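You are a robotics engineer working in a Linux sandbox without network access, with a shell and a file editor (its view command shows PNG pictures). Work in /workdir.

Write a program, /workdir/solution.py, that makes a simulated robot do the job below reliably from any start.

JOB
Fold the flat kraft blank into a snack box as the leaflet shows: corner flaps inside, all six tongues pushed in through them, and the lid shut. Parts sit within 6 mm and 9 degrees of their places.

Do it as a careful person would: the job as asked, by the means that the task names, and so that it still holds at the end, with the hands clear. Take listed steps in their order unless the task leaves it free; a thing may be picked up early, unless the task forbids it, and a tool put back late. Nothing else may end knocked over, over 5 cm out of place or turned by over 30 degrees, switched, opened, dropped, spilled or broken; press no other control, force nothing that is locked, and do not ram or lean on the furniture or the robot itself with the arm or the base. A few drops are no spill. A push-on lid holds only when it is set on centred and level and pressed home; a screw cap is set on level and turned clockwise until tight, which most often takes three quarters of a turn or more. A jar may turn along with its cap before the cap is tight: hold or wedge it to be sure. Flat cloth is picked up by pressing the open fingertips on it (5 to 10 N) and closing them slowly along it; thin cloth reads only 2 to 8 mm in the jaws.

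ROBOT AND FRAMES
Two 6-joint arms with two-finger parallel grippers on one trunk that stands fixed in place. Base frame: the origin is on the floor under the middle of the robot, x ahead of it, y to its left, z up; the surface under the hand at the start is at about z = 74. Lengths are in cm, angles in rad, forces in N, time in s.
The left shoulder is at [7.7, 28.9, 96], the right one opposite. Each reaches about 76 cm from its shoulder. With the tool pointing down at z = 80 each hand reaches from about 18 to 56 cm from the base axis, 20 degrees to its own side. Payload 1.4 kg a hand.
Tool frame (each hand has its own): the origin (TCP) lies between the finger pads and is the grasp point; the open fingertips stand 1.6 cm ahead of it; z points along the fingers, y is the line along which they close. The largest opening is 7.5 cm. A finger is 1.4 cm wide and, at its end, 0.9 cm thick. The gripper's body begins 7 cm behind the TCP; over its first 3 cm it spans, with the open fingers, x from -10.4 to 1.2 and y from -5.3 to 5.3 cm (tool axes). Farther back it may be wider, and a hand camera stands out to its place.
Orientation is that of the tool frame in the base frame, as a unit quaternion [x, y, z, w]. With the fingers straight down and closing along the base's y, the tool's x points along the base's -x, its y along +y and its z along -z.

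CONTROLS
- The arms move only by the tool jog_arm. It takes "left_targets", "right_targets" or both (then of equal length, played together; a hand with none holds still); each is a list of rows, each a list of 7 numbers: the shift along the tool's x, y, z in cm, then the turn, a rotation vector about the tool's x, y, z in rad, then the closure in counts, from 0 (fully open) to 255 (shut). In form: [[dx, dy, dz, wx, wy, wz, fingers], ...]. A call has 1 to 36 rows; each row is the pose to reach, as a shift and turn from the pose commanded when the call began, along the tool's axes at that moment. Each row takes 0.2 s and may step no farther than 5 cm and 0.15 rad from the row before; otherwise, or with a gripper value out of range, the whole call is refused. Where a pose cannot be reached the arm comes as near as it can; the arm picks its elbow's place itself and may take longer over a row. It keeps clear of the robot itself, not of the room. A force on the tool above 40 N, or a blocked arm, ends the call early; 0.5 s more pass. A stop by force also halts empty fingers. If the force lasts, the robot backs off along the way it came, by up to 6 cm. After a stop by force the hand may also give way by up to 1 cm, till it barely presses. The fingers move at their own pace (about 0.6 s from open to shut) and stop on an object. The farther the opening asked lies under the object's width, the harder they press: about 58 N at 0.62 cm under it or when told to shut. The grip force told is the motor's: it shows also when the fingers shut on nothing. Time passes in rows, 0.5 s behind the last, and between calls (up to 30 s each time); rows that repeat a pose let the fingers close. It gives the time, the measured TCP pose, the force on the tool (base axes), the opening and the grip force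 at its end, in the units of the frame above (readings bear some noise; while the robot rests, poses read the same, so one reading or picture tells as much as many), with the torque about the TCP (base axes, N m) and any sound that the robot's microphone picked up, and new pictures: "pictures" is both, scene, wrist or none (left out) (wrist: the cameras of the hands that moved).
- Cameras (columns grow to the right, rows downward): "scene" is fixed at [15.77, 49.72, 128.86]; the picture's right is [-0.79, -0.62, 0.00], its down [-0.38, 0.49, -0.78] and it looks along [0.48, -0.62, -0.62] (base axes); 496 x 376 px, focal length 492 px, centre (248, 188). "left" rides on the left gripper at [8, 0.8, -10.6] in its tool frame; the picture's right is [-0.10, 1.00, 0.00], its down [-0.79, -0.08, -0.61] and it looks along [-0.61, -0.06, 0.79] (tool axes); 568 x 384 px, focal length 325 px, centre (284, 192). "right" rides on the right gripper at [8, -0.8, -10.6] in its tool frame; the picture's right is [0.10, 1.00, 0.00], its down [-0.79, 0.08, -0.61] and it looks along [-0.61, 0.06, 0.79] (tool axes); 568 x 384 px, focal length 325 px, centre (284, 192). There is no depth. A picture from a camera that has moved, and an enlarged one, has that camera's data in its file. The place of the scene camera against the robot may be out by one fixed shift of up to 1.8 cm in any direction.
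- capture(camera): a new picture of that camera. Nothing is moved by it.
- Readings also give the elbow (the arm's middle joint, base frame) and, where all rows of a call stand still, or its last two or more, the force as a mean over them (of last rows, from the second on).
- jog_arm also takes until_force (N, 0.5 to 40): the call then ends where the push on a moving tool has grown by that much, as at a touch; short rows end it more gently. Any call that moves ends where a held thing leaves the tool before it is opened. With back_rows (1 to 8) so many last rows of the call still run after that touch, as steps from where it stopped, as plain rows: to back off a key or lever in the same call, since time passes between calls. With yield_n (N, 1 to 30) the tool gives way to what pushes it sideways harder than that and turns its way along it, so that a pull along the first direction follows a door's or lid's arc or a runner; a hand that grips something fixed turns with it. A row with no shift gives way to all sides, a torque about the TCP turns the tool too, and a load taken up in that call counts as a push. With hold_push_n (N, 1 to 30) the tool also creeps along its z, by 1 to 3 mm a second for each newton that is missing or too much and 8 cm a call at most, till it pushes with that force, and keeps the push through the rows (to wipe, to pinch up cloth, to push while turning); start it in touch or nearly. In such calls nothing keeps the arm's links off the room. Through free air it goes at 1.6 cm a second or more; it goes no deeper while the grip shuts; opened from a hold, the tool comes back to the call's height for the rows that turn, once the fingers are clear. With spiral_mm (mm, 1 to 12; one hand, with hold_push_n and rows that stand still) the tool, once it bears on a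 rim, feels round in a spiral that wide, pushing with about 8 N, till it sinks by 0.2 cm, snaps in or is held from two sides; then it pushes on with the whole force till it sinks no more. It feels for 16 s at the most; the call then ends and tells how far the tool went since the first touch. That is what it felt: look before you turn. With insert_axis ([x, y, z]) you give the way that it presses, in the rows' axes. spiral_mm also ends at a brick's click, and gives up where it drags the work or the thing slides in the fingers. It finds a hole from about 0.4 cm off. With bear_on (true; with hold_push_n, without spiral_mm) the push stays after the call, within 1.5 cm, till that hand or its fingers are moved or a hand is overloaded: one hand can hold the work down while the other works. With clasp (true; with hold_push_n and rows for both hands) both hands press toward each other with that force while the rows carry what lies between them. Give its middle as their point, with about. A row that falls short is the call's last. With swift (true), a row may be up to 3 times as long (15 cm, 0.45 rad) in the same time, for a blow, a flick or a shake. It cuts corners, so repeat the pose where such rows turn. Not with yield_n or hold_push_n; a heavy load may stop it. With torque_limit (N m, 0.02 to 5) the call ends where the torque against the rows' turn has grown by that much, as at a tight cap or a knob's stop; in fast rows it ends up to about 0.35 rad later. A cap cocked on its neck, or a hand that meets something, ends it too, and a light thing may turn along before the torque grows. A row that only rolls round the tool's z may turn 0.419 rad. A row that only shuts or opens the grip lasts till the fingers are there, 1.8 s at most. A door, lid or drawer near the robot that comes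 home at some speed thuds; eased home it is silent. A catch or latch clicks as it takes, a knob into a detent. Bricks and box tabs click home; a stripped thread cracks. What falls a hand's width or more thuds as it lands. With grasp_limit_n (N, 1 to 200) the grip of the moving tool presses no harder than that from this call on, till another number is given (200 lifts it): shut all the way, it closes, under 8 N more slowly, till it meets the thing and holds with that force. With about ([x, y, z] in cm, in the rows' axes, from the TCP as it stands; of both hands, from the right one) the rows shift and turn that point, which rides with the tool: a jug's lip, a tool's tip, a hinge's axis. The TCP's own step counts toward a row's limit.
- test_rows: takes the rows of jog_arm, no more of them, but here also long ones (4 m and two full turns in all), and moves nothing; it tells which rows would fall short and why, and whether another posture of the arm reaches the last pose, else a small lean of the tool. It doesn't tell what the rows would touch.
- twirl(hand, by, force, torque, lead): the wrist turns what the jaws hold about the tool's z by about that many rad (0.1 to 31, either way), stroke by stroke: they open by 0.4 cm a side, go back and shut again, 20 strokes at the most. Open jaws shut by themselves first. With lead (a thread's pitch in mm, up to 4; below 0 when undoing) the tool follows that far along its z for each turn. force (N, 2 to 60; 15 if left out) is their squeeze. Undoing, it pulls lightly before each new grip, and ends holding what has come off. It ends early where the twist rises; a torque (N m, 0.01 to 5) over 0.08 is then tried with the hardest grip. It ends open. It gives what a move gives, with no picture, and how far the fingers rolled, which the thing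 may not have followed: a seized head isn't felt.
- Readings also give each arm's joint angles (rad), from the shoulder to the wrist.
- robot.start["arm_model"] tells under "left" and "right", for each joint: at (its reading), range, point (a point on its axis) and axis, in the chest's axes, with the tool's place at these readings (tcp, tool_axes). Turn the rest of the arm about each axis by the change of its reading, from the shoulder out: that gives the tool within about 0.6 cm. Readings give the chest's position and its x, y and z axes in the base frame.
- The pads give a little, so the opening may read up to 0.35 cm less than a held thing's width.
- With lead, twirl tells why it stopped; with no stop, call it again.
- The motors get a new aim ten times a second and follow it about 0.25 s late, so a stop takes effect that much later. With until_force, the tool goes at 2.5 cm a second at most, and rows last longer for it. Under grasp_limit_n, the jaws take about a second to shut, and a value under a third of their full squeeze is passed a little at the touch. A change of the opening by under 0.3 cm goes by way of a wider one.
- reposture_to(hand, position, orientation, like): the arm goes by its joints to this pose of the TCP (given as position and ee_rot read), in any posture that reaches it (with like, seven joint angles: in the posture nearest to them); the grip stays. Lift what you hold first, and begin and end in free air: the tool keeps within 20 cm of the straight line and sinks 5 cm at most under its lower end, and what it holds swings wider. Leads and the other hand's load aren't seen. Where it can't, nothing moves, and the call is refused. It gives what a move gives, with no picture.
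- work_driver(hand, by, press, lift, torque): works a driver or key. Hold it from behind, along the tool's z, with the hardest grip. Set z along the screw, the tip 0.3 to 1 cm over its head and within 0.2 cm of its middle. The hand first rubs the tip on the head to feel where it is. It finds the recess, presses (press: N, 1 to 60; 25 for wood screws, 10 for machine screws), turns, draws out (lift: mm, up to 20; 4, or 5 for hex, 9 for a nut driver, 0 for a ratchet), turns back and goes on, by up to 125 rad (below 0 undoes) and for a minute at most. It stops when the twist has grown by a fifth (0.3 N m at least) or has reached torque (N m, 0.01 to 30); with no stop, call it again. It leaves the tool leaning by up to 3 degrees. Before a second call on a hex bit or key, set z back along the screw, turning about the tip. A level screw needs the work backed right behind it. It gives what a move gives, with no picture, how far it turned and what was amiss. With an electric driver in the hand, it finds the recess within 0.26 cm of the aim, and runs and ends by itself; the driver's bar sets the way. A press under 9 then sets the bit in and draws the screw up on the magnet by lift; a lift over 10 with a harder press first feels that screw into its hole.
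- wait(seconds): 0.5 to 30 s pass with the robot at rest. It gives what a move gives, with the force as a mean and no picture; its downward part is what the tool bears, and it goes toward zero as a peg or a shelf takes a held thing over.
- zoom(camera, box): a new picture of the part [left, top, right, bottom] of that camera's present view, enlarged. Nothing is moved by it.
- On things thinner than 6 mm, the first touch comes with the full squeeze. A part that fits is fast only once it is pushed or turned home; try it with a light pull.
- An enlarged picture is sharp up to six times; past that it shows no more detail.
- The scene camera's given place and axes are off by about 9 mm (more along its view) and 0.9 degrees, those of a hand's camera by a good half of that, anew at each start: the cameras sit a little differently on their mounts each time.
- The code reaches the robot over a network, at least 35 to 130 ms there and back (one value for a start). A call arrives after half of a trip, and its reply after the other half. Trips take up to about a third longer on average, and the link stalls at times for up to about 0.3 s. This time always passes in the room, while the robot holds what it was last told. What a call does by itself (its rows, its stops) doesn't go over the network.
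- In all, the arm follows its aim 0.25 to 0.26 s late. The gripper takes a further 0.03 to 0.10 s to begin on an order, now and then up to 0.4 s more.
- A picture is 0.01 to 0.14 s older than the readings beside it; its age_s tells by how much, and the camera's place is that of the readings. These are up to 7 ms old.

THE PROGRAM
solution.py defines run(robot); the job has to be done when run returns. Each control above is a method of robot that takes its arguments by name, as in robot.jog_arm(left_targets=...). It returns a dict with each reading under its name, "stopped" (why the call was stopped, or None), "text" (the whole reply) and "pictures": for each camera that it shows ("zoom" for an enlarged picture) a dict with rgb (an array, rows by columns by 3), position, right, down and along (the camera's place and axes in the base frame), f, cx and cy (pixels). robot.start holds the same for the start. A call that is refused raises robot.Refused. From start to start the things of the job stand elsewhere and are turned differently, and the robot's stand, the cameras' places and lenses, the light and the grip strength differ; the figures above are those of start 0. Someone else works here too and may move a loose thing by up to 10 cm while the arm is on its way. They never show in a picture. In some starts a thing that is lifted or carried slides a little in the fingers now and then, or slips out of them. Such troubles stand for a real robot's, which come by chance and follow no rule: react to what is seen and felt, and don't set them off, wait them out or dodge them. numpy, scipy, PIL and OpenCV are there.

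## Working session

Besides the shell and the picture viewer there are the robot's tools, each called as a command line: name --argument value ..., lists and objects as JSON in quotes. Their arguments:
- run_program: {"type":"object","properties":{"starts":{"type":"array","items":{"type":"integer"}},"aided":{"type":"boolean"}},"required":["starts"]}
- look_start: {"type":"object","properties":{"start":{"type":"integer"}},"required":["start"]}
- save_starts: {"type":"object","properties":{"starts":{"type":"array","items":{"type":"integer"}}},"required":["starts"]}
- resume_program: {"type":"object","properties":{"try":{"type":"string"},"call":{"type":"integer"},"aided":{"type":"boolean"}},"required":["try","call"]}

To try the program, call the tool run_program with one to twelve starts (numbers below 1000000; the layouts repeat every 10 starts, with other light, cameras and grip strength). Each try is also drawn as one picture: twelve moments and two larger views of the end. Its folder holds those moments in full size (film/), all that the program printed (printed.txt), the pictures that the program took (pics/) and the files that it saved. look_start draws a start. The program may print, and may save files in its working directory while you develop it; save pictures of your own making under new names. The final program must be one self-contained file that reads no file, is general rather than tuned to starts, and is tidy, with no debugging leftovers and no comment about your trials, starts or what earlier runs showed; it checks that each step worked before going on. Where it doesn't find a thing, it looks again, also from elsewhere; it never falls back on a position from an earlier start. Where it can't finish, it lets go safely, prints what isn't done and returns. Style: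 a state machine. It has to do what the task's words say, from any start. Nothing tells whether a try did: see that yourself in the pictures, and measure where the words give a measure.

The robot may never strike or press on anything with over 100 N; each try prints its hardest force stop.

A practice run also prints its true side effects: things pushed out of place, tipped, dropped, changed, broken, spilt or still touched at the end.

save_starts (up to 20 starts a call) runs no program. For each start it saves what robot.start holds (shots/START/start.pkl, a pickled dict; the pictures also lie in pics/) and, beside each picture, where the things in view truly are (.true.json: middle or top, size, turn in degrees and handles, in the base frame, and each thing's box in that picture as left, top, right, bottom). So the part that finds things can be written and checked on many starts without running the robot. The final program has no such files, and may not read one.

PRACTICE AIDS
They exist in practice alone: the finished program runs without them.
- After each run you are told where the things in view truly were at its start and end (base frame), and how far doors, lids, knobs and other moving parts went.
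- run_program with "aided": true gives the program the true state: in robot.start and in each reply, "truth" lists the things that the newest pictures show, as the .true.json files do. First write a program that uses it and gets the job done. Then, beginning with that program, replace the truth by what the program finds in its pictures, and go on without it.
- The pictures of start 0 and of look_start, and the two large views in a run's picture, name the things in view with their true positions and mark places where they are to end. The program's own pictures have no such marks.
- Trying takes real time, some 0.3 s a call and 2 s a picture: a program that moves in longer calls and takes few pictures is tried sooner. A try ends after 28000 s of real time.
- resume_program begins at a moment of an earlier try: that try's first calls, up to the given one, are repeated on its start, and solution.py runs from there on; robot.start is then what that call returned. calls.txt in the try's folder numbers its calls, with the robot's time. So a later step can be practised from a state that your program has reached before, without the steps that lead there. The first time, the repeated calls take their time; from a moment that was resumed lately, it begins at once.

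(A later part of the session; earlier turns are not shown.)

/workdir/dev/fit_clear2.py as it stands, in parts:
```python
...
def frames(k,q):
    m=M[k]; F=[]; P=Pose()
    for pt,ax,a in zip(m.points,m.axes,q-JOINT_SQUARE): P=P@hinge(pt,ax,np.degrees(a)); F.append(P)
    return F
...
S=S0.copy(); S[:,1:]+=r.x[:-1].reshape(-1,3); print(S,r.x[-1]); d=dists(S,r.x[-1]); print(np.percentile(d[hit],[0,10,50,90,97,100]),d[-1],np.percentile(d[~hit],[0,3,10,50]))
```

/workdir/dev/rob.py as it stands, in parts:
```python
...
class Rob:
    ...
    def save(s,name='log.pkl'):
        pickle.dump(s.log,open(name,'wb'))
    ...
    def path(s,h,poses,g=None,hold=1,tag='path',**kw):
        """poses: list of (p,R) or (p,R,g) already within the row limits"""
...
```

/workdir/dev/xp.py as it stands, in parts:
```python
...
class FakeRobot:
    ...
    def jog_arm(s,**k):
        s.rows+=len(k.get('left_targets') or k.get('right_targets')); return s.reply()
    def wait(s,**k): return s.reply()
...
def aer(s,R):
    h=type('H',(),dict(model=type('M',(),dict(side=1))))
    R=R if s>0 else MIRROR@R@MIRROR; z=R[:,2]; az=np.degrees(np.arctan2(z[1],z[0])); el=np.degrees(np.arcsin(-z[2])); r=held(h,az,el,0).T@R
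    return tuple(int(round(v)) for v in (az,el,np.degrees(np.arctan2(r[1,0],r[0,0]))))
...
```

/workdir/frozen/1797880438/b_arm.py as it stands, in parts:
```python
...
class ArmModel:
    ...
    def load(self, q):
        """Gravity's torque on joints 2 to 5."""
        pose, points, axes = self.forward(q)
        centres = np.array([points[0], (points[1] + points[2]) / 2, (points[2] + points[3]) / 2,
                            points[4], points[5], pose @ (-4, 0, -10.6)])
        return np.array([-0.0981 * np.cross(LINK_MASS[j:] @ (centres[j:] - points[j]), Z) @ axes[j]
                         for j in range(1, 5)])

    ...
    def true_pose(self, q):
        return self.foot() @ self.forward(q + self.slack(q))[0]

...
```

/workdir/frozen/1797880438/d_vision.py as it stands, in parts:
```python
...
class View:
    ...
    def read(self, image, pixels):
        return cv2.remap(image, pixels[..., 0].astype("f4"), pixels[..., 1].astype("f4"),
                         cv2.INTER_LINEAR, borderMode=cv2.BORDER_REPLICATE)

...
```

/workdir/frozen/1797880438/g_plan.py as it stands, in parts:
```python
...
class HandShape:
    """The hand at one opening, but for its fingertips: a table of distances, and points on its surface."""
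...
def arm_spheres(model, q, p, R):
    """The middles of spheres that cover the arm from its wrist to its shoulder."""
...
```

View /workdir/runs/073_start28/film.png

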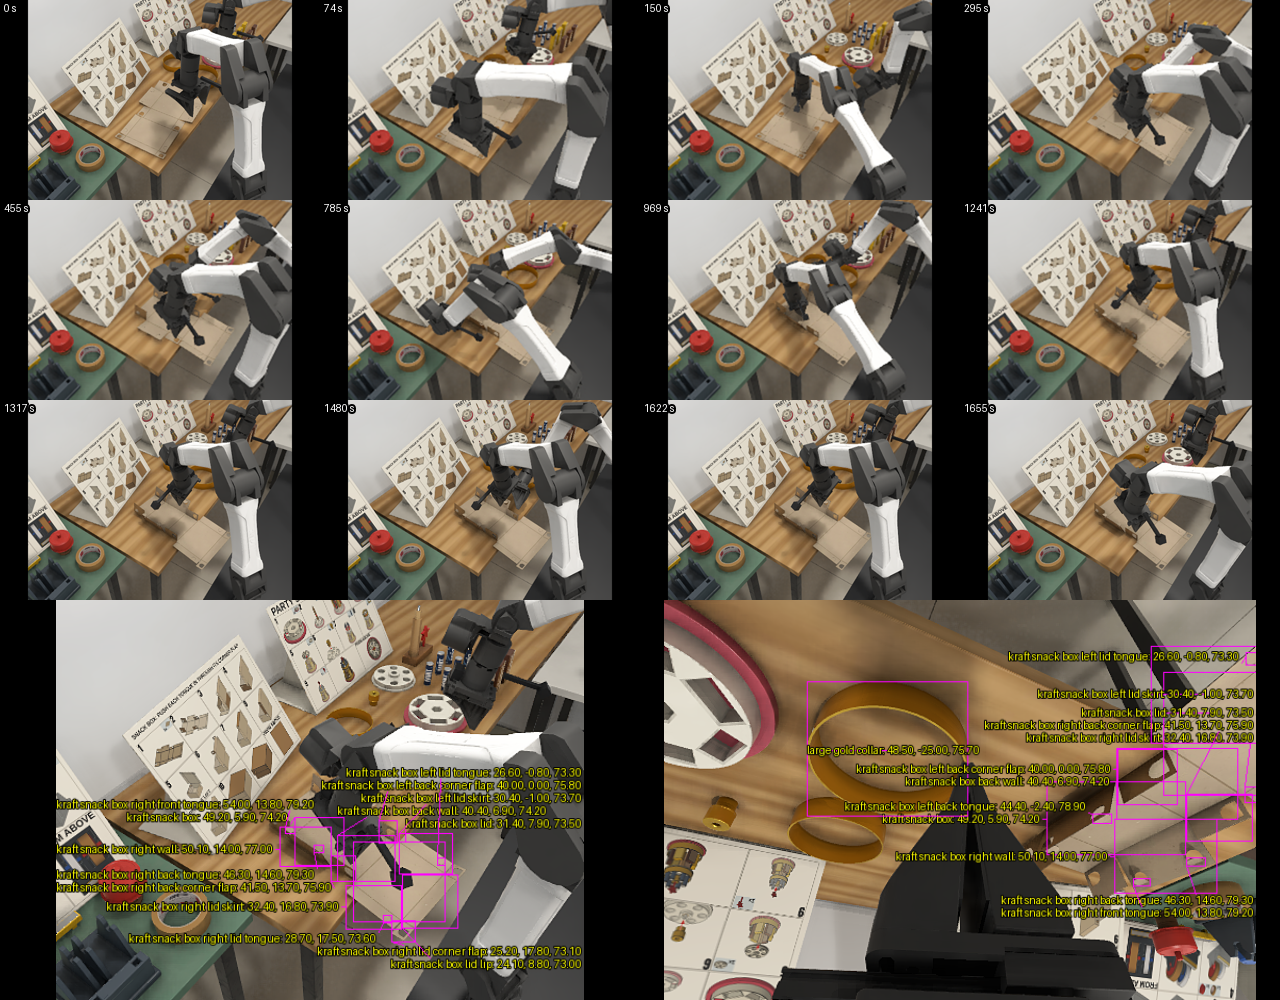

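```bash
cd /workdir; python3 - <<'E'
from PIL import Image
a=Image.open('runs/073_start28/seen_701.png'); b=Image.open('/tmp/v.png'); c=Image.open('runs/073_start28/film/07_1241s.png') if 0 else None
import glob
fs=sorted(glob.glob('runs/073_start28/film/*.png')); print(fs, a.size,b.size)
W=Image.new('RGB',(1480,860)); W.paste(a,(0,0)); W.paste(b,(0,470)); W.paste(Image.open(fs[-1]),(840,460)); W.save('/tmp/m.png')
E
sed -n 659,680p runs/073_start28/calls.txt | tr '\n' ';'
```

```text
['runs/073_start28/film/00_0s.png', 'runs/073_start28/film/01_74s.png', 'runs/073_start28/film/02_150s.png', 'runs/073_start28/film/03_295s.png', 'runs/073_start28/film/04_455s.png', 'runs/073_start28/film/05_785s.png', 'runs/073_start28/film/06_969s.png', 'runs/073_start28/film/07_1241s.png', 'runs/073_start28/film/08_1317s.png', 'runs/073_start28/film/09_1480s.png', 'runs/073_start28/film/10_1622s.png', 'runs/073_start28/film/11_1655s.png'] (1364, 461) (840, 340)
659 1121.2 s capture;660 1125.0 s jog_arm;661 1128.2 s jog_arm;662 1129.8 s jog_arm;663 1132.2 s jog_arm;664 1135.8 s jog_arm;665 1137.4 s jog_arm;666 1138.2 s jog_arm;667 1139.4 s jog_arm;668 1140.4 s jog_arm;669 1146.4 s jog_arm;670 1147.2 s jog_arm;671 1148.6 s jog_arm;672 1150.0 s jog_arm;673 1151.7 s jog_arm;674 1153.3 s jog_arm;675 1154.9 s jog_arm;676 1156.5 s jog_arm;677 1157.5 s jog_arm;678 1160.0 s jog_arm;679 1162.6 s jog_arm;680 1168.3 s jog_arm;
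```

View /tmp/m.png

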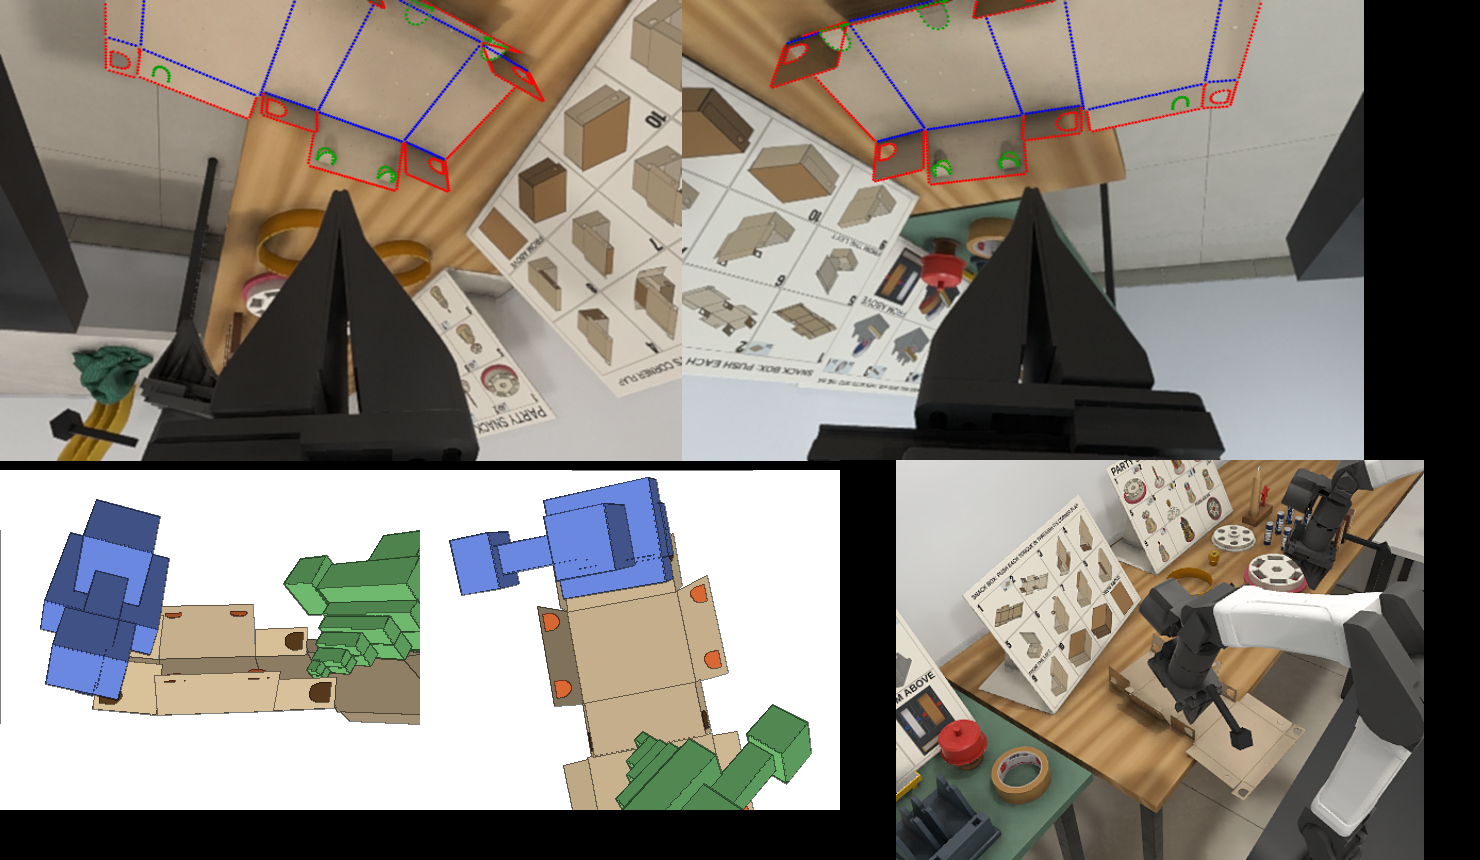

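```bash
cd /workdir; cat > solution.py <<'E'
import numpy as np
def run(robot):
    def show(tag,r):
        ex=[l for l in r['text'].split('\n') if l and not l.startswith(('left_','right_','time_s','chest'))]
        print(tag,'L',r['left_position'],round(r['left_force'][2],1),'R',r['right_position'],r['stopped'],ex)
    def line(v,n,g=255): return [[*map(float,np.array(v)*(k+1)/n),0,0,0,g] for k in range(n)]
    s=robot.start; L,R=np.array(s['left_position']),np.array(s['right_position'])
    def to(p,q): d=np.array(q)-p; return [-d[0],d[1],-d[2]]
    show('go',robot.jog_arm(left_targets=line(to(L,(38,20,78)),15),right_targets=line(to(R,(36,-17,80)),15)))
    show('press',robot.jog_arm(left_targets=line((0,0,7.5),10)))
    show('stop',robot.jog_arm(right_targets=line((0,0,9),18),until_force=5))
    show('wait',robot.wait(seconds=1))
    show('up',robot.jog_arm(left_targets=line((0,0,-12),10),right_targets=line((0,0,-12),10)))
    show('far',robot.jog_arm(right_targets=line((-50,0,0),20)))
    show('same',robot.jog_arm(right_targets=line((0,0,0),2)))
    show('back',robot.jog_arm(right_targets=line((20,0,0),10)))
    show('press',robot.jog_arm(left_targets=line((0,0,12),10)))
    show('far',robot.jog_arm(right_targets=line((-40,0,0),20)))
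    show('back',robot.jog_arm(right_targets=line((30,0,0),10)))
    show('up',robot.jog_arm(left_targets=line((0,0,-12),10)))
    show('meet',robot.jog_arm(right_targets=line((0,35,0),20)))
    show('back',robot.jog_arm(right_targets=line((0,-20,0),10)))
E
```

```text
(no output)
```

run_program --starts '[0]' --aided true

```text
start 0: the program ran to its end; ended at 35 s after 14 calls; force stops 0; side effects: none; picture: runs/075_start0/film.png
truly, at the start (base frame, cm): kraft snack box middle [52.2, -5.7, 74.0], turned 25.0 degrees; kraft snack box left front tongue middle [43.4, -14.1, 75.0], turned to -0.0 degrees (shut 65.0, open 0.0); large gold collar middle [43.5, -30.0, 75.7], turned -90.0 degrees; kraft snack box left lid tongue middle [34.6, 10.1, 74.4], turned to -0.0 degrees (shut 36.0, open 0.0); kraft snack box left lid corner flap middle [33.3, 13.4, 74.3], turned to -0.0 degrees (shut 90.0, open 0.0); kraft snack box left front corner flap middle [47.1, -17.5, 74.7], turned to -0.0 degrees (shut 90.0, open 0.0); kraft snack box left back tongue middle [40.1, -7.0, 75.0], turned to -0.0 degrees (shut 65.0, open 0.0); kraft snack box left wall middle [43.2, -9.8, 74.7], turned to 12.0 degrees (shut 90.0, open 0.0); kraft snack box left lid skirt middle [36.5, 6.8, 74.3], turned to 12.0 degrees (shut 90.0, open 0.0); kraft snack box lid lip middle [41.5, 17.2, 74.4], turned to 12.0 degrees (shut 90.0, open 0.0); kraft snack box lid middle [44.6, 10.6, 74.0], turned to -0.0 degrees (shut 90.0, open 0.0); kraft snack box left back corner flap middle [40.9, -1.5, 74.0], turned to 0.0 degrees (shut 90.0, open 0.0); kraft snack box front wall middle [55.9, -13.6, 74.7], turned to 12.0 degrees (shut 90.0, open 0.0); kraft snack box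 back wall middle [48.4, 2.4, 74.0], turned to -0.0 degrees (shut 90.0, open 0.0); kraft snack box right lid corner flap middle [49.7, 21.1, 74.3], turned to -0.0 degrees (shut 90.0, open 0.0); kraft snack box right lid tongue middle [51.4, 17.9, 74.4], turned to -0.0 degrees (shut 36.0, open 0.0)
truly, at the end (base frame, cm): kraft snack box middle [52.2, -5.7, 74.0], turned 25.0 degrees; kraft snack box lid lip middle [41.5, 17.2, 74.4], turned to 12.0 degrees (shut 90.0, open 0.0); kraft snack box left lid corner flap middle [33.3, 13.4, 74.3], turned to -0.0 degrees (shut 90.0, open 0.0); kraft snack box left lid tongue middle [34.6, 10.1, 74.4], turned to -0.0 degrees (shut 36.0, open 0.0); kraft snack box right lid corner flap middle [49.7, 21.1, 74.3], turned to -0.0 degrees (shut 90.0, open 0.0); kraft snack box lid middle [44.6, 10.6, 74.0], turned to -0.0 degrees (shut 90.0, open 0.0); kraft snack box right lid tongue middle [51.4, 17.9, 74.4], turned to -0.0 degrees (shut 36.0, open 0.0); kraft snack box left lid skirt middle [36.5, 6.8, 74.3], turned to 12.0 degrees (shut 90.0, open 0.0); kraft snack box right lid skirt middle [52.7, 14.4, 74.3], turned to 12.0 degrees (shut 90.0, open 0.0); kraft snack box back wall middle [48.4, 2.4, 74.0], turned to -0.0 degrees (shut 90.0, open 0.0); kraft tape roll middle [54.5, 34.5, 75.8], turned -90.0 degrees; kraft snack box left back corner flap middle [40.9, -1.5, 74.0], turned to 0.0 degrees (shut 90.0, open 0.0); kraft snack box right back corner flap middle [56.2, 5.6, 74.0], turned to 0.0 degrees (shut 90.0, open 0.0); kraft snack box left back tongue middle [40.1, -7.0, 75.0], turned to -0.0 degrees (shut 65.0, open 0.0); kraft snack box left wall middle [43.2, -9.8, 74.7], turned to 12.0 degrees (shut 90.0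, open 0.0); kraft snack box left front tongue middle [43.4, -14.1, 75.0], turned to -0.0 degrees (shut 65.0, open 0.0)
truly, parts that move: kraft snack box left front tongue turns from 65 (shut) to 0 (open) degrees: -0 at the start, -0 to -0 on the way, -0 at the end; kraft snack box left lid tongue turns from 36 (shut) to 0 (open) degrees: -0 at the start, -0 to -0 on the way, -0 at the end; kraft snack box left lid corner flap turns from 90 (shut) to 0 (open) degrees: -0 at the start, -0 to -0 on the way, -0 at the end; kraft snack box left front corner flap turns from 90 (shut) to 0 (open) degrees: -0 at the start, -0 to -0 on the way, -0 at the end; kraft snack box left back tongue turns from 65 (shut) to 0 (open) degrees: -0 at the start, -0 to -0 on the way, -0 at the end; kraft snack box left wall turns from 90 (shut) to 0 (open) degrees: 12 at the start, 12 to 12 on the way, 12 at the end; kraft snack box left lid skirt turns from 90 (shut) to 0 (open) degrees: 12 at the start, 12 to 12 on the way, 12 at the end; kraft snack box lid lip turns from 90 (shut) to 0 (open) degrees: 12 at the start, 12 to 12 on the way, 12 at the end
t the tool's z of: [1.745, -2.443]"]
press L [38.25, 19.72, 75.15] 27.7 R [36.0, -16.95, 80.3] None ["left joints allow a turn about the tool's z of: [2.443, -1.745]"]
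stop L [37.96, 19.87, 75.76] 1.8 R [36.09, -16.87, 78.63] stopped in row 5 (right hand): the force on the tool changed by as much as was asked; the commanded pose now lies on the row's line, as far along as the tool got ["right joints allow a turn about the tool's z of: [1.745, -2.443]", "stopped in row 5 (right hand): the force on the tool changed by as much as was asked; the commanded pose now lies on the row's line, as far along as the tool got"]
wait L [38.26, 19.76, 75.7] 1.4 R [36.08, -16.9, 78.62] None []
up L [38.2, 19.88, 86.95] -1.4 R [35.87, -17.01, 90.75] None ["left joints allow a turn about the tool's z of: [2.443, -1.745]", "right joints allow a turn about the tool's z of: [1.745, -2.443]"]
far L [38.23, 19.86, 86.92] -0.9 R [49.49, -16.83, 91.27] None ['right hand out of reach, approached as far as the arm can: row 6 (row 6: joint 4 at its end (1 is at the shoulder); short by 1.9 cm and 0.0 rad)', "right joints allow a turn about the tool's z of: [1.745, -2.269]"]
same L [38.23, 19.86, 86.93] -1.6 R [49.4, -16.84, 91.16] None ["right joints allow a turn about the tool's z of: [1.745, -2.269]"]
back L [38.24, 19.86, 86.94] -1.8 R [29.31, -17.0, 90.76] None ["right joints allow a turn about the tool's z of: [1.571, -2.618]"]
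press L [38.45, 19.76, 75.53] 1.5 R [29.3, -17.02, 90.74] None ["left joints allow a turn about the tool's z of: [2.443, -1.745]"]
far L [38.43, 19.77, 75.55] 1.3 R [49.34, -16.97, 90.9] None ['right hand out of reach, approached as far as the arm can: row 11 (row 11: joint 4 at its end (1 is at the shoulder); short by 1.8 cm and 0.0 rad)', "right joints allow a turn about the tool's z of: [1.745, -2.269]"]
back L [38.42, 19.76, 75.55] 1.3 R [19.14, -16.61, 90.58] None ["right joints allow a turn about the tool's z of: [1.396, -2.967]"]
up L [38.21, 19.8, 86.91] -3.5 R [19.15, -16.61, 90.57] None ["left joints allow a turn about the tool's z of: [2.443, -1.745]"]
meet L [38.27, 19.86, 86.88] -0.6 R [19.2, 15.33, 91.02] None ['right hand out of reach, approached as far as the arm can: row 19 (row 19: the arm would meet the other arm; short by 0.9 cm and 0.0 rad)', "right joints allow a turn about the tool's z of: [0.698, 0.0]"]
back L [38.27, 19.86, 86.89] -0.2 R [18.96, -4.58, 90.42] None ["right joints allow a turn about the tool's z of: [1.047, -3.142]"]
```

```bash
cd /workdir; cat /tmp/tg.py | head -30; python3 /tmp/tg.py 073 | cut -c1-190
```

```text
import re,glob,sys
for d in sorted(glob.glob('runs/'+sys.argv[1]+'*')):
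    cur={};rows=[];last={}
    for l in open(d+'/log.txt'):
        m=re.match(r'\s+sight \((\d+), (\d+)\) \[(.*)\] ([\d.]+)',l)
        if m: cur={'w0':m[4],'err':m[3]}
        m=re.match(r'\s+(entered|gripped|swept|back|opened|ruled) wall.=(\S+) (\w+tongue.)=(\S+)\s+gap=(\S+) off=\[(.*)\]',l)
        if m:
            f=lambda v:'%3.0f'%float(v) if v!='?' else '  ?'
            cur[m[1]]=f'{f(m[2])}/{f(m[4])}'; cur['n']=m[3]
            if m[1] in('swept','gripped'): cur[m[1]]+=f' g{float(m[5]):.2f}'
            if m[1]=='ruled': rows.append(cur); last[m[3]]=cur
        m=re.match(r'\s+GAUGE (\w+) (\S+) (\S+)',l)
        if m and m[1] in last: last[m[1]]['res']=f'{m[3]} ({m[2]})'
    for r in rows: print(d[-2:],r['n'][0]+r['n'][-1],r.get('w0'),*[r.get(k,'-') for k in ('entered','gripped','swept','back','opened','ruled')],'=>',r.get('res'),sep='|')
20|fR|79.3| 80/ -0| 77/ 64 g0.53| 87/ 77 g0.60| 78/ 66| 78/ 65| 73/ 54|=>|61.3 (62.5)
20|bR|73.4| 74/  1| 72/ 44 g0.55| 89/ 79 g0.63| 79/ 65| 78/ 65| 75/ 51|=>|62.3 (62.5)
20|fL|78.5| 79/ -0| 76/ 64 g0.47| 86/ 78 g0.57| 79/ 69| 78/ 69| 74/ 53|=>|62.3 (64.5)
20|bL|74.0| 74/ -0| 71/ 67 g0.50| 89/ 86 g0.63| 79/ 72| 76/ 68| 74/ 48|=>|62.1 (124.5)
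20|bL|73.5| 73/ 62| 69/ 65 g0.46| 89/ 86 g0.61| 76/ 67| 75/ 68| 72/ 43|=>|57.6 (123.5)
20|bL|71.8| 72/ 58| 72/ 66 g0.47| 89/ 84 g0.60| 78/ 70| 78/ 70| 72/ 45|=>|59.3 (124.5)
20|bL|72.5| 72/ 59| 71/ 64 g0.48| 87/ 81 g0.61| 77/ 65| 77/ 65| 73/ 42|=>|56.3 (124.5)
20|bL|72.6| 73/ 56| 71/ 64 g0.47| 87/ 82 g0.61| 76/ 66| 76/ 66| 73/ 42|=>|56.1 (124.5)
20|bL|72.6| 72/ 56| 70/ 73 g0.46| 90/ 95 g0.65| 80/ 80| 76/ 78| 73/ 46|=>|56.7 (124.5)
20|bL|72.6| 73/ 57| 64/ 60 g0.30| 90/ 98 g0.60| 82/ 90| 77/ 79| 74/ 43|=>|59.5 (125.5)
22|fR|78.6| 79/ -0| 78/ 85 g0.53| 90/102 g0.60| 82/ 94| 78/ 91| 74/ 46|=>|64.4 (65.5)
22|bR|75.1| 74/ -0| 72/ 64 g0.46| 86/ 79 g0.63| 78/ 67| 78/ 67| 76/ 51|=>|62.4 (62.5)
22|fL|79.3| 80/ -0| 78/ 66 g0.51| 88/ 80 g0.64| 78/ 66| 78/ 65| 72/ 55|=>|55.8 (58.5)
22|bL|72.2| 72/  1| 69/ 33 g0.64| 93/ 52 g0.76| 82/ 88| 77/ 69| 73/ 53|=>|62.4 (125.5)
22|bL|72.6| 73/ 62| 73/ 66 g0.49| 90/ 83 g0.62| 82/ 73| 79/ 73| 75/ 49|=>|63.0 (127.5)
22|bL|75.0| 75/ 63| 72/ 59 g0.49| 87/ 77 g0.60| 77/ 63| 76/ 63| 72/ 50|=>|63.0 (125.5)
22|bL|72.5| 72/ 63| 71/ 62 g0.50| 88/ 79 g0.63| 78/ 66| 78/ 66| 73/ 46|=>|59.8 (125.5)
22|bL|72.6| 73/ 60| 57/ 46 g0.35| 83/ 53 g0.67| 67/ 68| 67/ 65| 67/ 41|=>|53.6 (121.5)
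22|bL|81.6| 82/ 54| 82/ 68 g0.57| 88/ 79 g0.62| 78/ 65| 78/ 65| 74/ 48|=>|60.5 (127.5)
22|bL|74.6| 74/ 60| 78/ 78 g0.56| 92/ 92 g0.65| 83/ 80| 79/ 76| 72/ 52|=>|65.0 (125.5)
23|fR|79.7| 80/ -0| 80/ 55 g0.54| 88/ 96 g0.58| 80/ 87| 78/ 85| 77/ 51|=>|67.3 (67.5)
23|bR|76.7| 77/ -0| 76/ 69 g0.51| 89/ 85 g0.65| 80/ 73| 79/ 73| 77/ 51|=>|65.6 (65.5)
23|fL|79.6| 81/ -0| 81/ 46 g0.55| 90/ 56 g0.68| 83/ 49| 81/ 28| 75/ 28|=>|27.7 (20.5)
23|bL|75.0| 76/  2| 80/ 34 g0.82| 93/ 50 g0.79| 86/ 45| 79/ 24| 74/ 24|=>|23.6 (13.5)
23|fL|73.6| 74/ 28| 75/ 56 g0.51| 89/ 83 g0.62| 81/ 73| 80/ 72| 75/ 57|=>|65.9 (64.5)
23|bL|74.2| 75/ 24| 68/ 57 g0.44| 90/ 54 g0.70| 82/ 47| 79/ 27| 74/ 27|=>|27.1 (13.5)
23|bL|73.2| 74/ 27| 74/ 27 g0.85| 86/ 75 g0.63| 78/ 63| 66/ 62| 93/ 67|=>|66.7 (66.5)
24|fR|79.8| 80/ -0| 80/ 53 g0.54| 85/ 94 g0.56| 80/ 89| 79/ 86| 76/ 48|=>|64.6 (65.5)
24|bR|75.5| 76/ -0| 70/ 72 g0.47| 90/ 98 g0.64| 82/ 90| 77/ 79| 76/ 47|=>|64.2 (65.5)
24|fL|79.0| 80/ -0| 78/ 43 g0.58| 88/ 85 g0.60| 80/ 74| 78/ 74| 72/ 55|=>|65.9 (65.5)
24|bL|72.6| 73/  0| 70/ 64 g0.51| 88/ 80 g0.59| 78/ 66| 77/ 66| 75/ 50|=>|62.6 (60.5)
25|fR|79.1| 79/ -0| 78/ 77 g0.50| 86/ 88 g0.55| 78/ 75| 77/ 75| 73/ 57|=>|69.4 (68.5)
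25|bR|72.7| 73/ -0| 73/ 72 g0.56| 90/ 86 g0.63| 79/ 70| 78/ 70| 76/ 54|=>|67.6 (67.5)
25|fL|78.1| 78/ -0| 79/ 76 g0.51| 90/ 90 g0.62| 82/ 78| 78/ 76| 74/ 54|=>|65.6 (66.5)
25|bL|74.9| 74/  1| 77/ 29 g0.85| 91/ 86 g0.66| 81/ 73| 78/ 72| 75/ 50|=>|61.9 (64.5)
26|fR|78.2| 79/ -0| 80/ 85 g0.54| 89/ 99 g0.61| 81/ 90| 78/ 88| 75/ 48|=>|65.4 (66.5)
26|bR|74.4| 75/ -0| 78/ 91 g0.57| 92/104 g0.64| 83/ 93| 78/ 81| 76/ 50|=>|66.9 (67.5)
26|fL|79.7| 80/ -0| 78/ 70 g0.52| 88/ 86 g0.63| 79/ 73| 78/ 73| 73/ 50|=>|63.2 (64.5)
26|bL|73.9| 75/  1| 73/ 42 g0.59| 89/ 59 g0.66| 78/ 61| 75/ 41| 74/ 41|=>|41.3 (117.5)
26|bL|73.8| 74/ 41| 53/ 38 g0.25| 80/ 54 g0.58| 61/ 49| 63/ 47| 63/ 42|=>|42.5 (45.5)
26|bL|80.9| 81/ 42| 80/ 70 g0.50| 88/ 83 g0.60| 79/ 70| 78/ 69| 75/ 50|=>|64.0 (127.5)
26|bL|75.6| 75/ 64| 74/ 67 g0.51| 87/ 81 g0.61| 76/ 66| 76/ 66| 75/ 41|=>|56.3 (128.5)
26|bL|75.0| 75/ 56| 72/ 63 g0.54| 89/ 63 g0.70| 77/ 83| 77/ 74| 74/ 38|=>|53.1 (57.5)
27|fR|78.5| 79/ -0| 74/ 64 g0.47| 84/ 78 g0.56| 77/ 67| 77/ 67| 72/ 52|=>|62.1 (63.5)
27|bR|71.6| 72/ -0| 72/ 71 g0.53| 91/ 86 g0.68| 79/ 71| 77/ 71| 74/ 48|=>|62.1 (62.5)
27|fL|79.2| 80/ -0| 79/ 80 g0.54| 88/ 97 g0.60| 80/ 86| 78/ 85| 75/ 48|=>|64.6 (63.5)
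27|bL|75.5| 75/ -0| 73/ 64 g0.50| 89/ 81 g0.62| 79/ 67| 78/ 67| 75/ 50|=>|62.1 (126.5)
27|bL|74.4| 74/ 62| 71/ 61 g0.49| 86/ 78 g0.59| 76/ 64| 76/ 64| 73/ 46|=>|58.5 (124.5)
27|bL|73.3| 73/ 58| 72/ 58 g0.61| 87/ 84 g0.61| 77/ 69| 76/ 69| 72/ 44|=>|59.2 (123.5)
27|bL|72.1| 72/ 59| 70/ 63 g0.48| 87/ 83 g0.61| 78/ 71| 78/ 71| 75/ 40|=>|53.8 (126.5)
27|bL|74.8| 75/ 54| 68/ 61 g0.43| 88/ 85 g0.63| 78/ 72| 77/ 72| 74/ 41|=>|56.8 (125.5)
27|bL|73.8| 74/ 57| 73/ 83 g0.50| 89/103 g0.63| 84/ 97| 79/ 92| 73/ 41|=>|58.9 (124.5)
27|bL|73.2| 73/ 59| 72/ 66 g0.48| 87/ 83 g0.60| 76/ 67| 76/ 67| 75/ 41|=>|57.2 (126.5)
28|fR|80.3| 81/ -0| 63/ 39 g0.23| 83/ 47 g0.61| 76/ 40| 76/ 23| 71/ 23|=>|23.2 (20.5)
28|bR|70.4| 71/ -0| 72/ 49 g0.57| 90/ 91 g0.60| 80/ 76| 78/ 75| 76/ 48|=>|64.5 (65.5)
28|fR|76.2| 76/ 23| 68/ 39 g0.51| 88/ 52 g0.69| 81/ 46| 78/ 25| 72/ 25|=>|25.0 (27.5)
28|fR|71.6| 72/ 25| 62/ 42 g0.42| 87/ 52 g0.63| 81/ 46| 78/ 26| 71/ 26|=>|26.0 (29.5)
28|fR|70.8| 71/ 26| 60/ 45 g0.37| 83/ 46 g0.62| 78/ 41| 76/ 26| 70/ 26|=>|26.2 (26.5)
28|fR|70.2| 70/ 26| 68/ 27 g0.60| 84/ 76 g0.60| 78/ 68| 77/ 60| 71/ 49|=>|50.6 (52.5)
28|fR|71.3| 71/ 51| 62/ 50 g0.53| 80/ 72 g0.54| 72/ 60| 72/ 60| 69/ 49|=>|56.7 (58.5)
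28|fL|77.7| 78/ -0| 77/ 49 g0.57| 88/ 82 g0.62| 80/ 72| 77/ 72| 72/ 59|=>|None
28|bL|78.8| 78/106| 75/ 71 g0.65| 80/ 83 g0.57| 71/ 71| 70/ 77| 69/ 40|=>|59.6 (64.5)
29|fR|79.3| 80/ -0| 80/ 74 g0.52| 85/ 82 g0.60| 75/ 68| 75/ 68| 73/ 45|=>|59.1 (61.5)
29|bR|73.3| 73/ -0| 67/ 62 g0.39| 85/ 80 g0.59| 77/ 68| 74/ 68| 72/ 45|=>|57.7 (60.5)
29|fL|79.5| 81/ -0| 77/  ? g0.53| 88/  ? g0.61| 79/  ?| 79/  ?| 77/  ?|=>|64.2 (63.5)
29|bL|76.5| 78/  0| 78/ 75 g0.54| 90/ 89 g0.61| 79/ 74| 79/ 74| 79/ 66|=>|71.0 (129.5)
29|bL|78.5| 79/ 71| 81/ 74 g0.56| 89/ 85 g0.62| 80/ 72| 80/ 72| 79/ 59|=>|70.6 (130.5)
29|bL|78.8| 79/ 71| 78/ 66 g0.54| 87/ 79 g0.61| 78/ 68| 78/ 71| 78/ 57|=>|70.2 (129.5)
29|bL|77.7| 78/ 70| 75/ 66 g0.50| 88/ 82 g0.62| 78/ 69| 78/ 70| 78/ 58|=>|69.9 (128.5)
29|bL|77.3| 77/ 70| 77/ 67 g0.50| 88/ 79 g0.60| 77/ 64| 77/ 70| 78/ 58|=>|69.9 (128.5)
29|bL|76.9| 77/ 70| 74/ 65 g0.52| 88/ 81 g0.59| 76/ 66| 76/ 70| 77/ 58|=>|69.9 (128.5)
29|bL|76.4| 77/ 70| 77/ 72 g0.53| 88/ 84 g0.63| 79/ 73| 79/ 73| 78/ 54|=>|66.4 (64.5)
```

```bash
cd /workdir; cat dev/ev_gauge.py; python3 - <<'E'
import pickle,sys,glob,re
sys.path.insert(0,'src'); sys.path.insert(0,'dev')
from i_job import *
import collections
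out=collections.defaultdict(list)
for f in sorted(glob.glob('runs/073*/zoom_*.pkl')):
    name=re.search(r'zoom_(\w+?)_\d+',f).group(1)
    if 'lid' in name: continue
    card,vs,t=pickle.load(open(f,'rb')); eye=vs[0][3].p
    l=card.frames['floor'].inv()@eye-card.frames['floor'].inv()@card.at(name,TONGUES[name].mean(0))
    out[name].append((f.split('/')[1][-2:],tuple(l.round(0).astype(int))))
for k,v in out.items(): print(k,[ (a,tuple(map(int,b))) for a,b in dict(v).items()])
E
```

```text
"""Evaluate gauge_tongue on stored zooms. usage: ev_gauge.py GLOB [stmts]"""
import sys; sys.path.insert(0,'/workdir/dev')
from xp import *; from seen import loadseen
import d_vision,re
opts={}; DEV.note=lambda *a:None
exec('\n'.join(sys.argv[2:]))
res={}
for f in sorted(glob.glob('/workdir/runs/'+sys.argv[1])):
    card,views,t=loadseen(f); n=re.search(r'zoom_(\w+)_\d+',f)[1]
    o=dict(free=('skirt'+n[-1],'lidflap'+n[-1],'lip'),most=75) if 'lid' in n else {}
    if n in t: res.setdefault(n,[]).append((f.split('start')[1][:2],t[n],gauge_tongue(card,n,views[0],**o|opts)-1.5))
for n,v in res.items(): print(n,*[f'{s}:{a:.0f}{b-a:+.0f}' for s,a,b in v])
backtongueL [('20', (18, 2, 20)), ('22', (17, 3, 21)), ('23', (19, 2, 21)), ('24', (17, 4, 21)), ('25', (21, 3, 18)), ('26', (17, 3, 21)), ('27', (18, 2, 21)), ('28', (16, 5, 24)), ('29', (18, 3, 21))]
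backtongueR [('20', (-23, 5, 15)), ('22', (-23, 5, 15)), ('23', (-23, 5, 15)), ('24', (-23, 5, 15)), ('25', (-20, 4, 18)), ('26', (-21, 2, 18)), ('27', (-23, 5, 15)), ('28', (-23, 4, 15)), ('29', (-23, 5, 15))]
fronttongueL [('20', (18, 11, 21)), ('22', (18, 11, 21)), ('23', (18, 10, 21)), ('24', (17, 11, 21)), ('25', (21, 11, 18)), ('26', (21, 11, 18)), ('27', (18, 10, 21)), ('29', (18, 11, 20))]
fronttongueR [('20', (-23, 13, 15)), ('22', (-23, 12, 15)), ('23', (-23, 13, 15)), ('24', (-23, 13, 15)), ('25', (-20, 12, 18)), ('26', (-21, 10, 18)), ('27', (-23, 13, 15)), ('28', (-24, 11, 15)), ('29', (-23, 13, 15))]
```

```bash
cd /workdir; grep "^FINAL" runs/073_start26/log.txt; grep -h "would meet" runs/07*/log.txt | grep NOTE | cut -c1-200 | sort | uniq -c; python3 - <<'E'
import re,sys,pickle
sys.path.insert(0,'src'); sys.path.insert(0,'dev')
from xp import *
L=open('runs/073_start29/log.txt').read()
w=pickle.load(open('runs/073_start29/snap_79.pkl','rb'))
ql=re.findall(r'^left_joint angles: (.*)',L,re.M); qr=re.findall(r'^right_joint angles: (.*)',L,re.M)
for a,b in zip(ql,qr):
    qs=[np.delete(eval(v),2) for v in (a,b)]; S=[]
    for h,q in zip(w.rig.hands,qs):
        P=h.model.true_pose(q); arm=arm_spheres(h.model,q[None],P.p[None],P.R[None])[0]
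        S.append(np.vstack([arm,P@np.array([(-4.4,-7.5,-1.5,8.5),(0,)*4,(-14,-9,-9,-13.5)]).T])); print(h.name,P.p,aer(h.model.side,P.R),end=' ')
    r=np.r_[ARM_RADII,3.5,5.5,5.5,3]; d=np.linalg.norm(S[0][:,None]-S[1],axis=2)-r[:,None]-r
    o=np.argsort(d.ravel())[:3]; print([(int(k//15),int(k%15),round(d.ravel()[k],1)) for k in o])
    A,B=[h.model.true_pose(q)@HandShape.of(g).skin for h,q,g in zip(w.rig.hands,qs,(0,2.5))]; print('skin',np.linalg.norm(A[:,None]-B,axis=2).min())
E
head -40 dev/fit_clear2.py | cut -c1-180
```

```text
FINAL BAD frontflapL,backtongueL floor=89 front=89 lid=91 lip=83 wallL=90 frontflapL=102? backflapL=89 skirtL=83 lidflapL=93 fronttongueL=62? backtongueL=55? lidtongueL=35 wallR=89 frontflapR=90 backflapR=89 skirtR=90 lidflapR=92 fronttongueR=66? backtongueR=68? lidtongueR=37 ([46.6, -2.7, 74.0], 153.0, 0)
      1   NOTE 109 None ['left hand out of reach, approached as far as the arm can: row 5 (row 5: the arm would meet the other arm; short by 0.4 cm and 0.0 rad)']
      1   NOTE 116 None ['left hand out of reach, approached as far as the arm can: row 11 (row 11: the arm would meet the other arm; short by 0.3 cm and 0.017 rad)']
      1   NOTE 89 None ['right hand out of reach, approached as far as the arm can: row 9 (row 9: the arm would meet the other arm; short by 0.4 cm and 0.0 rad)']
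left [48.63 -2.05 74.2 ] (-76, 66, -1) right [35.63 -0.21 76.69] (23, 50, 91) [(7, 3, np.float64(3.3)), (7, 4, np.float64(3.7)), (14, 12, np.float64(3.8))]
skin 3.813395816240922
left [49.2  -2.29 74.91] (-75, 65, 30) right [33.99  0.77 78.84] (43, 48, 106) [(7, 4, np.float64(0.4)), (7, 3, np.float64(1.5)), (8, 3, np.float64(2.3))]
skin 6.316487814638391
left [35.64 21.82 92.07] (-32, 73, -2) right [34.05  0.59 80.7 ] (43, 48, 106) [(13, 2, np.float64(-1.2)), (13, 3, np.float64(0.7)), (13, 1, np.float64(1.5))]
skin 6.692742347996708
import sys; sys.path.insert(0,'/workdir/dev')
from clearlib import *
from scipy.optimize import least_squares
data=pickle.load(open('/workdir/dev/clear_data.pkl','rb'))
data+=[([vec(1.044,0.421,1.887,0.379,1.983,-0.37),vec(0.387,1.309,0.424,1.417,1.58,0.375)],[2.5,0],True)]*3
def frames(k,q):
    m=M[k]; F=[]; P=Pose()
    for pt,ax,a in zip(m.points,m.axes,q-JOINT_SQUARE): P=P@hinge(pt,ax,np.degrees(a)); F.append(P)
    return F
# spheres: link, x, z at the square posture, radius
S0=np.array([(4,32.5,121,3.6),(3,38.5,121,3.6),(3,41,121,3.2),(3,36.5,126,3),(2,32.5,128.4,4.6),(2,27.5,128.4,4),(2,22.6,128.4,4),(2,17.7,128.4,4),(2,12.8,127,4),(1,8,122.4,5),(1,8
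pre=[]
for qs,g,hit in data:
    F=[frames(k,qs[k]) for k in (0,1)]; sk=[]
    for k in (0,1):
        s=HandShape.of(g[k]).skin; sk.append(M[k].forward(qs[k])[0]@s[s[:,0]<1.3])
    hh=np.linalg.norm(sk[0][::2,None]-sk[1][::2],axis=2).min()
    pre.append((F,sk,hh,hit))
def dists(S,mg):
    out=[]
    for F,sk,hh,hit in pre:
        C=[np.array([F[k][int(l)]@vec(x,30*(1-2*k),z) for l,x,z,r in S]) for k in (0,1)]; r=S[:,3]
        d=min(hh-mg,(np.linalg.norm(C[0][:,None]-C[1],axis=2)-r[:,None]-r).min()-mg,*[(np.linalg.norm(sk[k][::2,None]-C[1-k],axis=2)-r).min()-mg for k in (0,1)])
        out.append(d)
    return np.array(out)
hit=np.array([p[3] for p in pre]); d=dists(S0,.5); keep=hit|(d<2); pre=[p for p,k in zip(pre,keep) if k]; hit=hit[keep]
def f(v):
    S=S0.copy(); S[:,1:]+=v[:-1].reshape(-1,3); d=dists(S,v[-1]); return np.r_[np.where(hit,d*np.where(d>0,2,1),np.minimum(d,0)),v[:-1]*.3]
r=least_squares(f,np.r_[np.zeros(S0[:,1:].size),.5],max_nfev=12,diff_step=None,x_scale=1.)
S=S0.copy(); S[:,1:]+=r.x[:-1].reshape(-1,3); print(S,r.x[-1]); d=dists(S,r.x[-1]); print(np.percentile(d[hit],[0,10,50,90,97,100]),d[-1],np.percentile(d[~hit],[0,3,10,50]))
```

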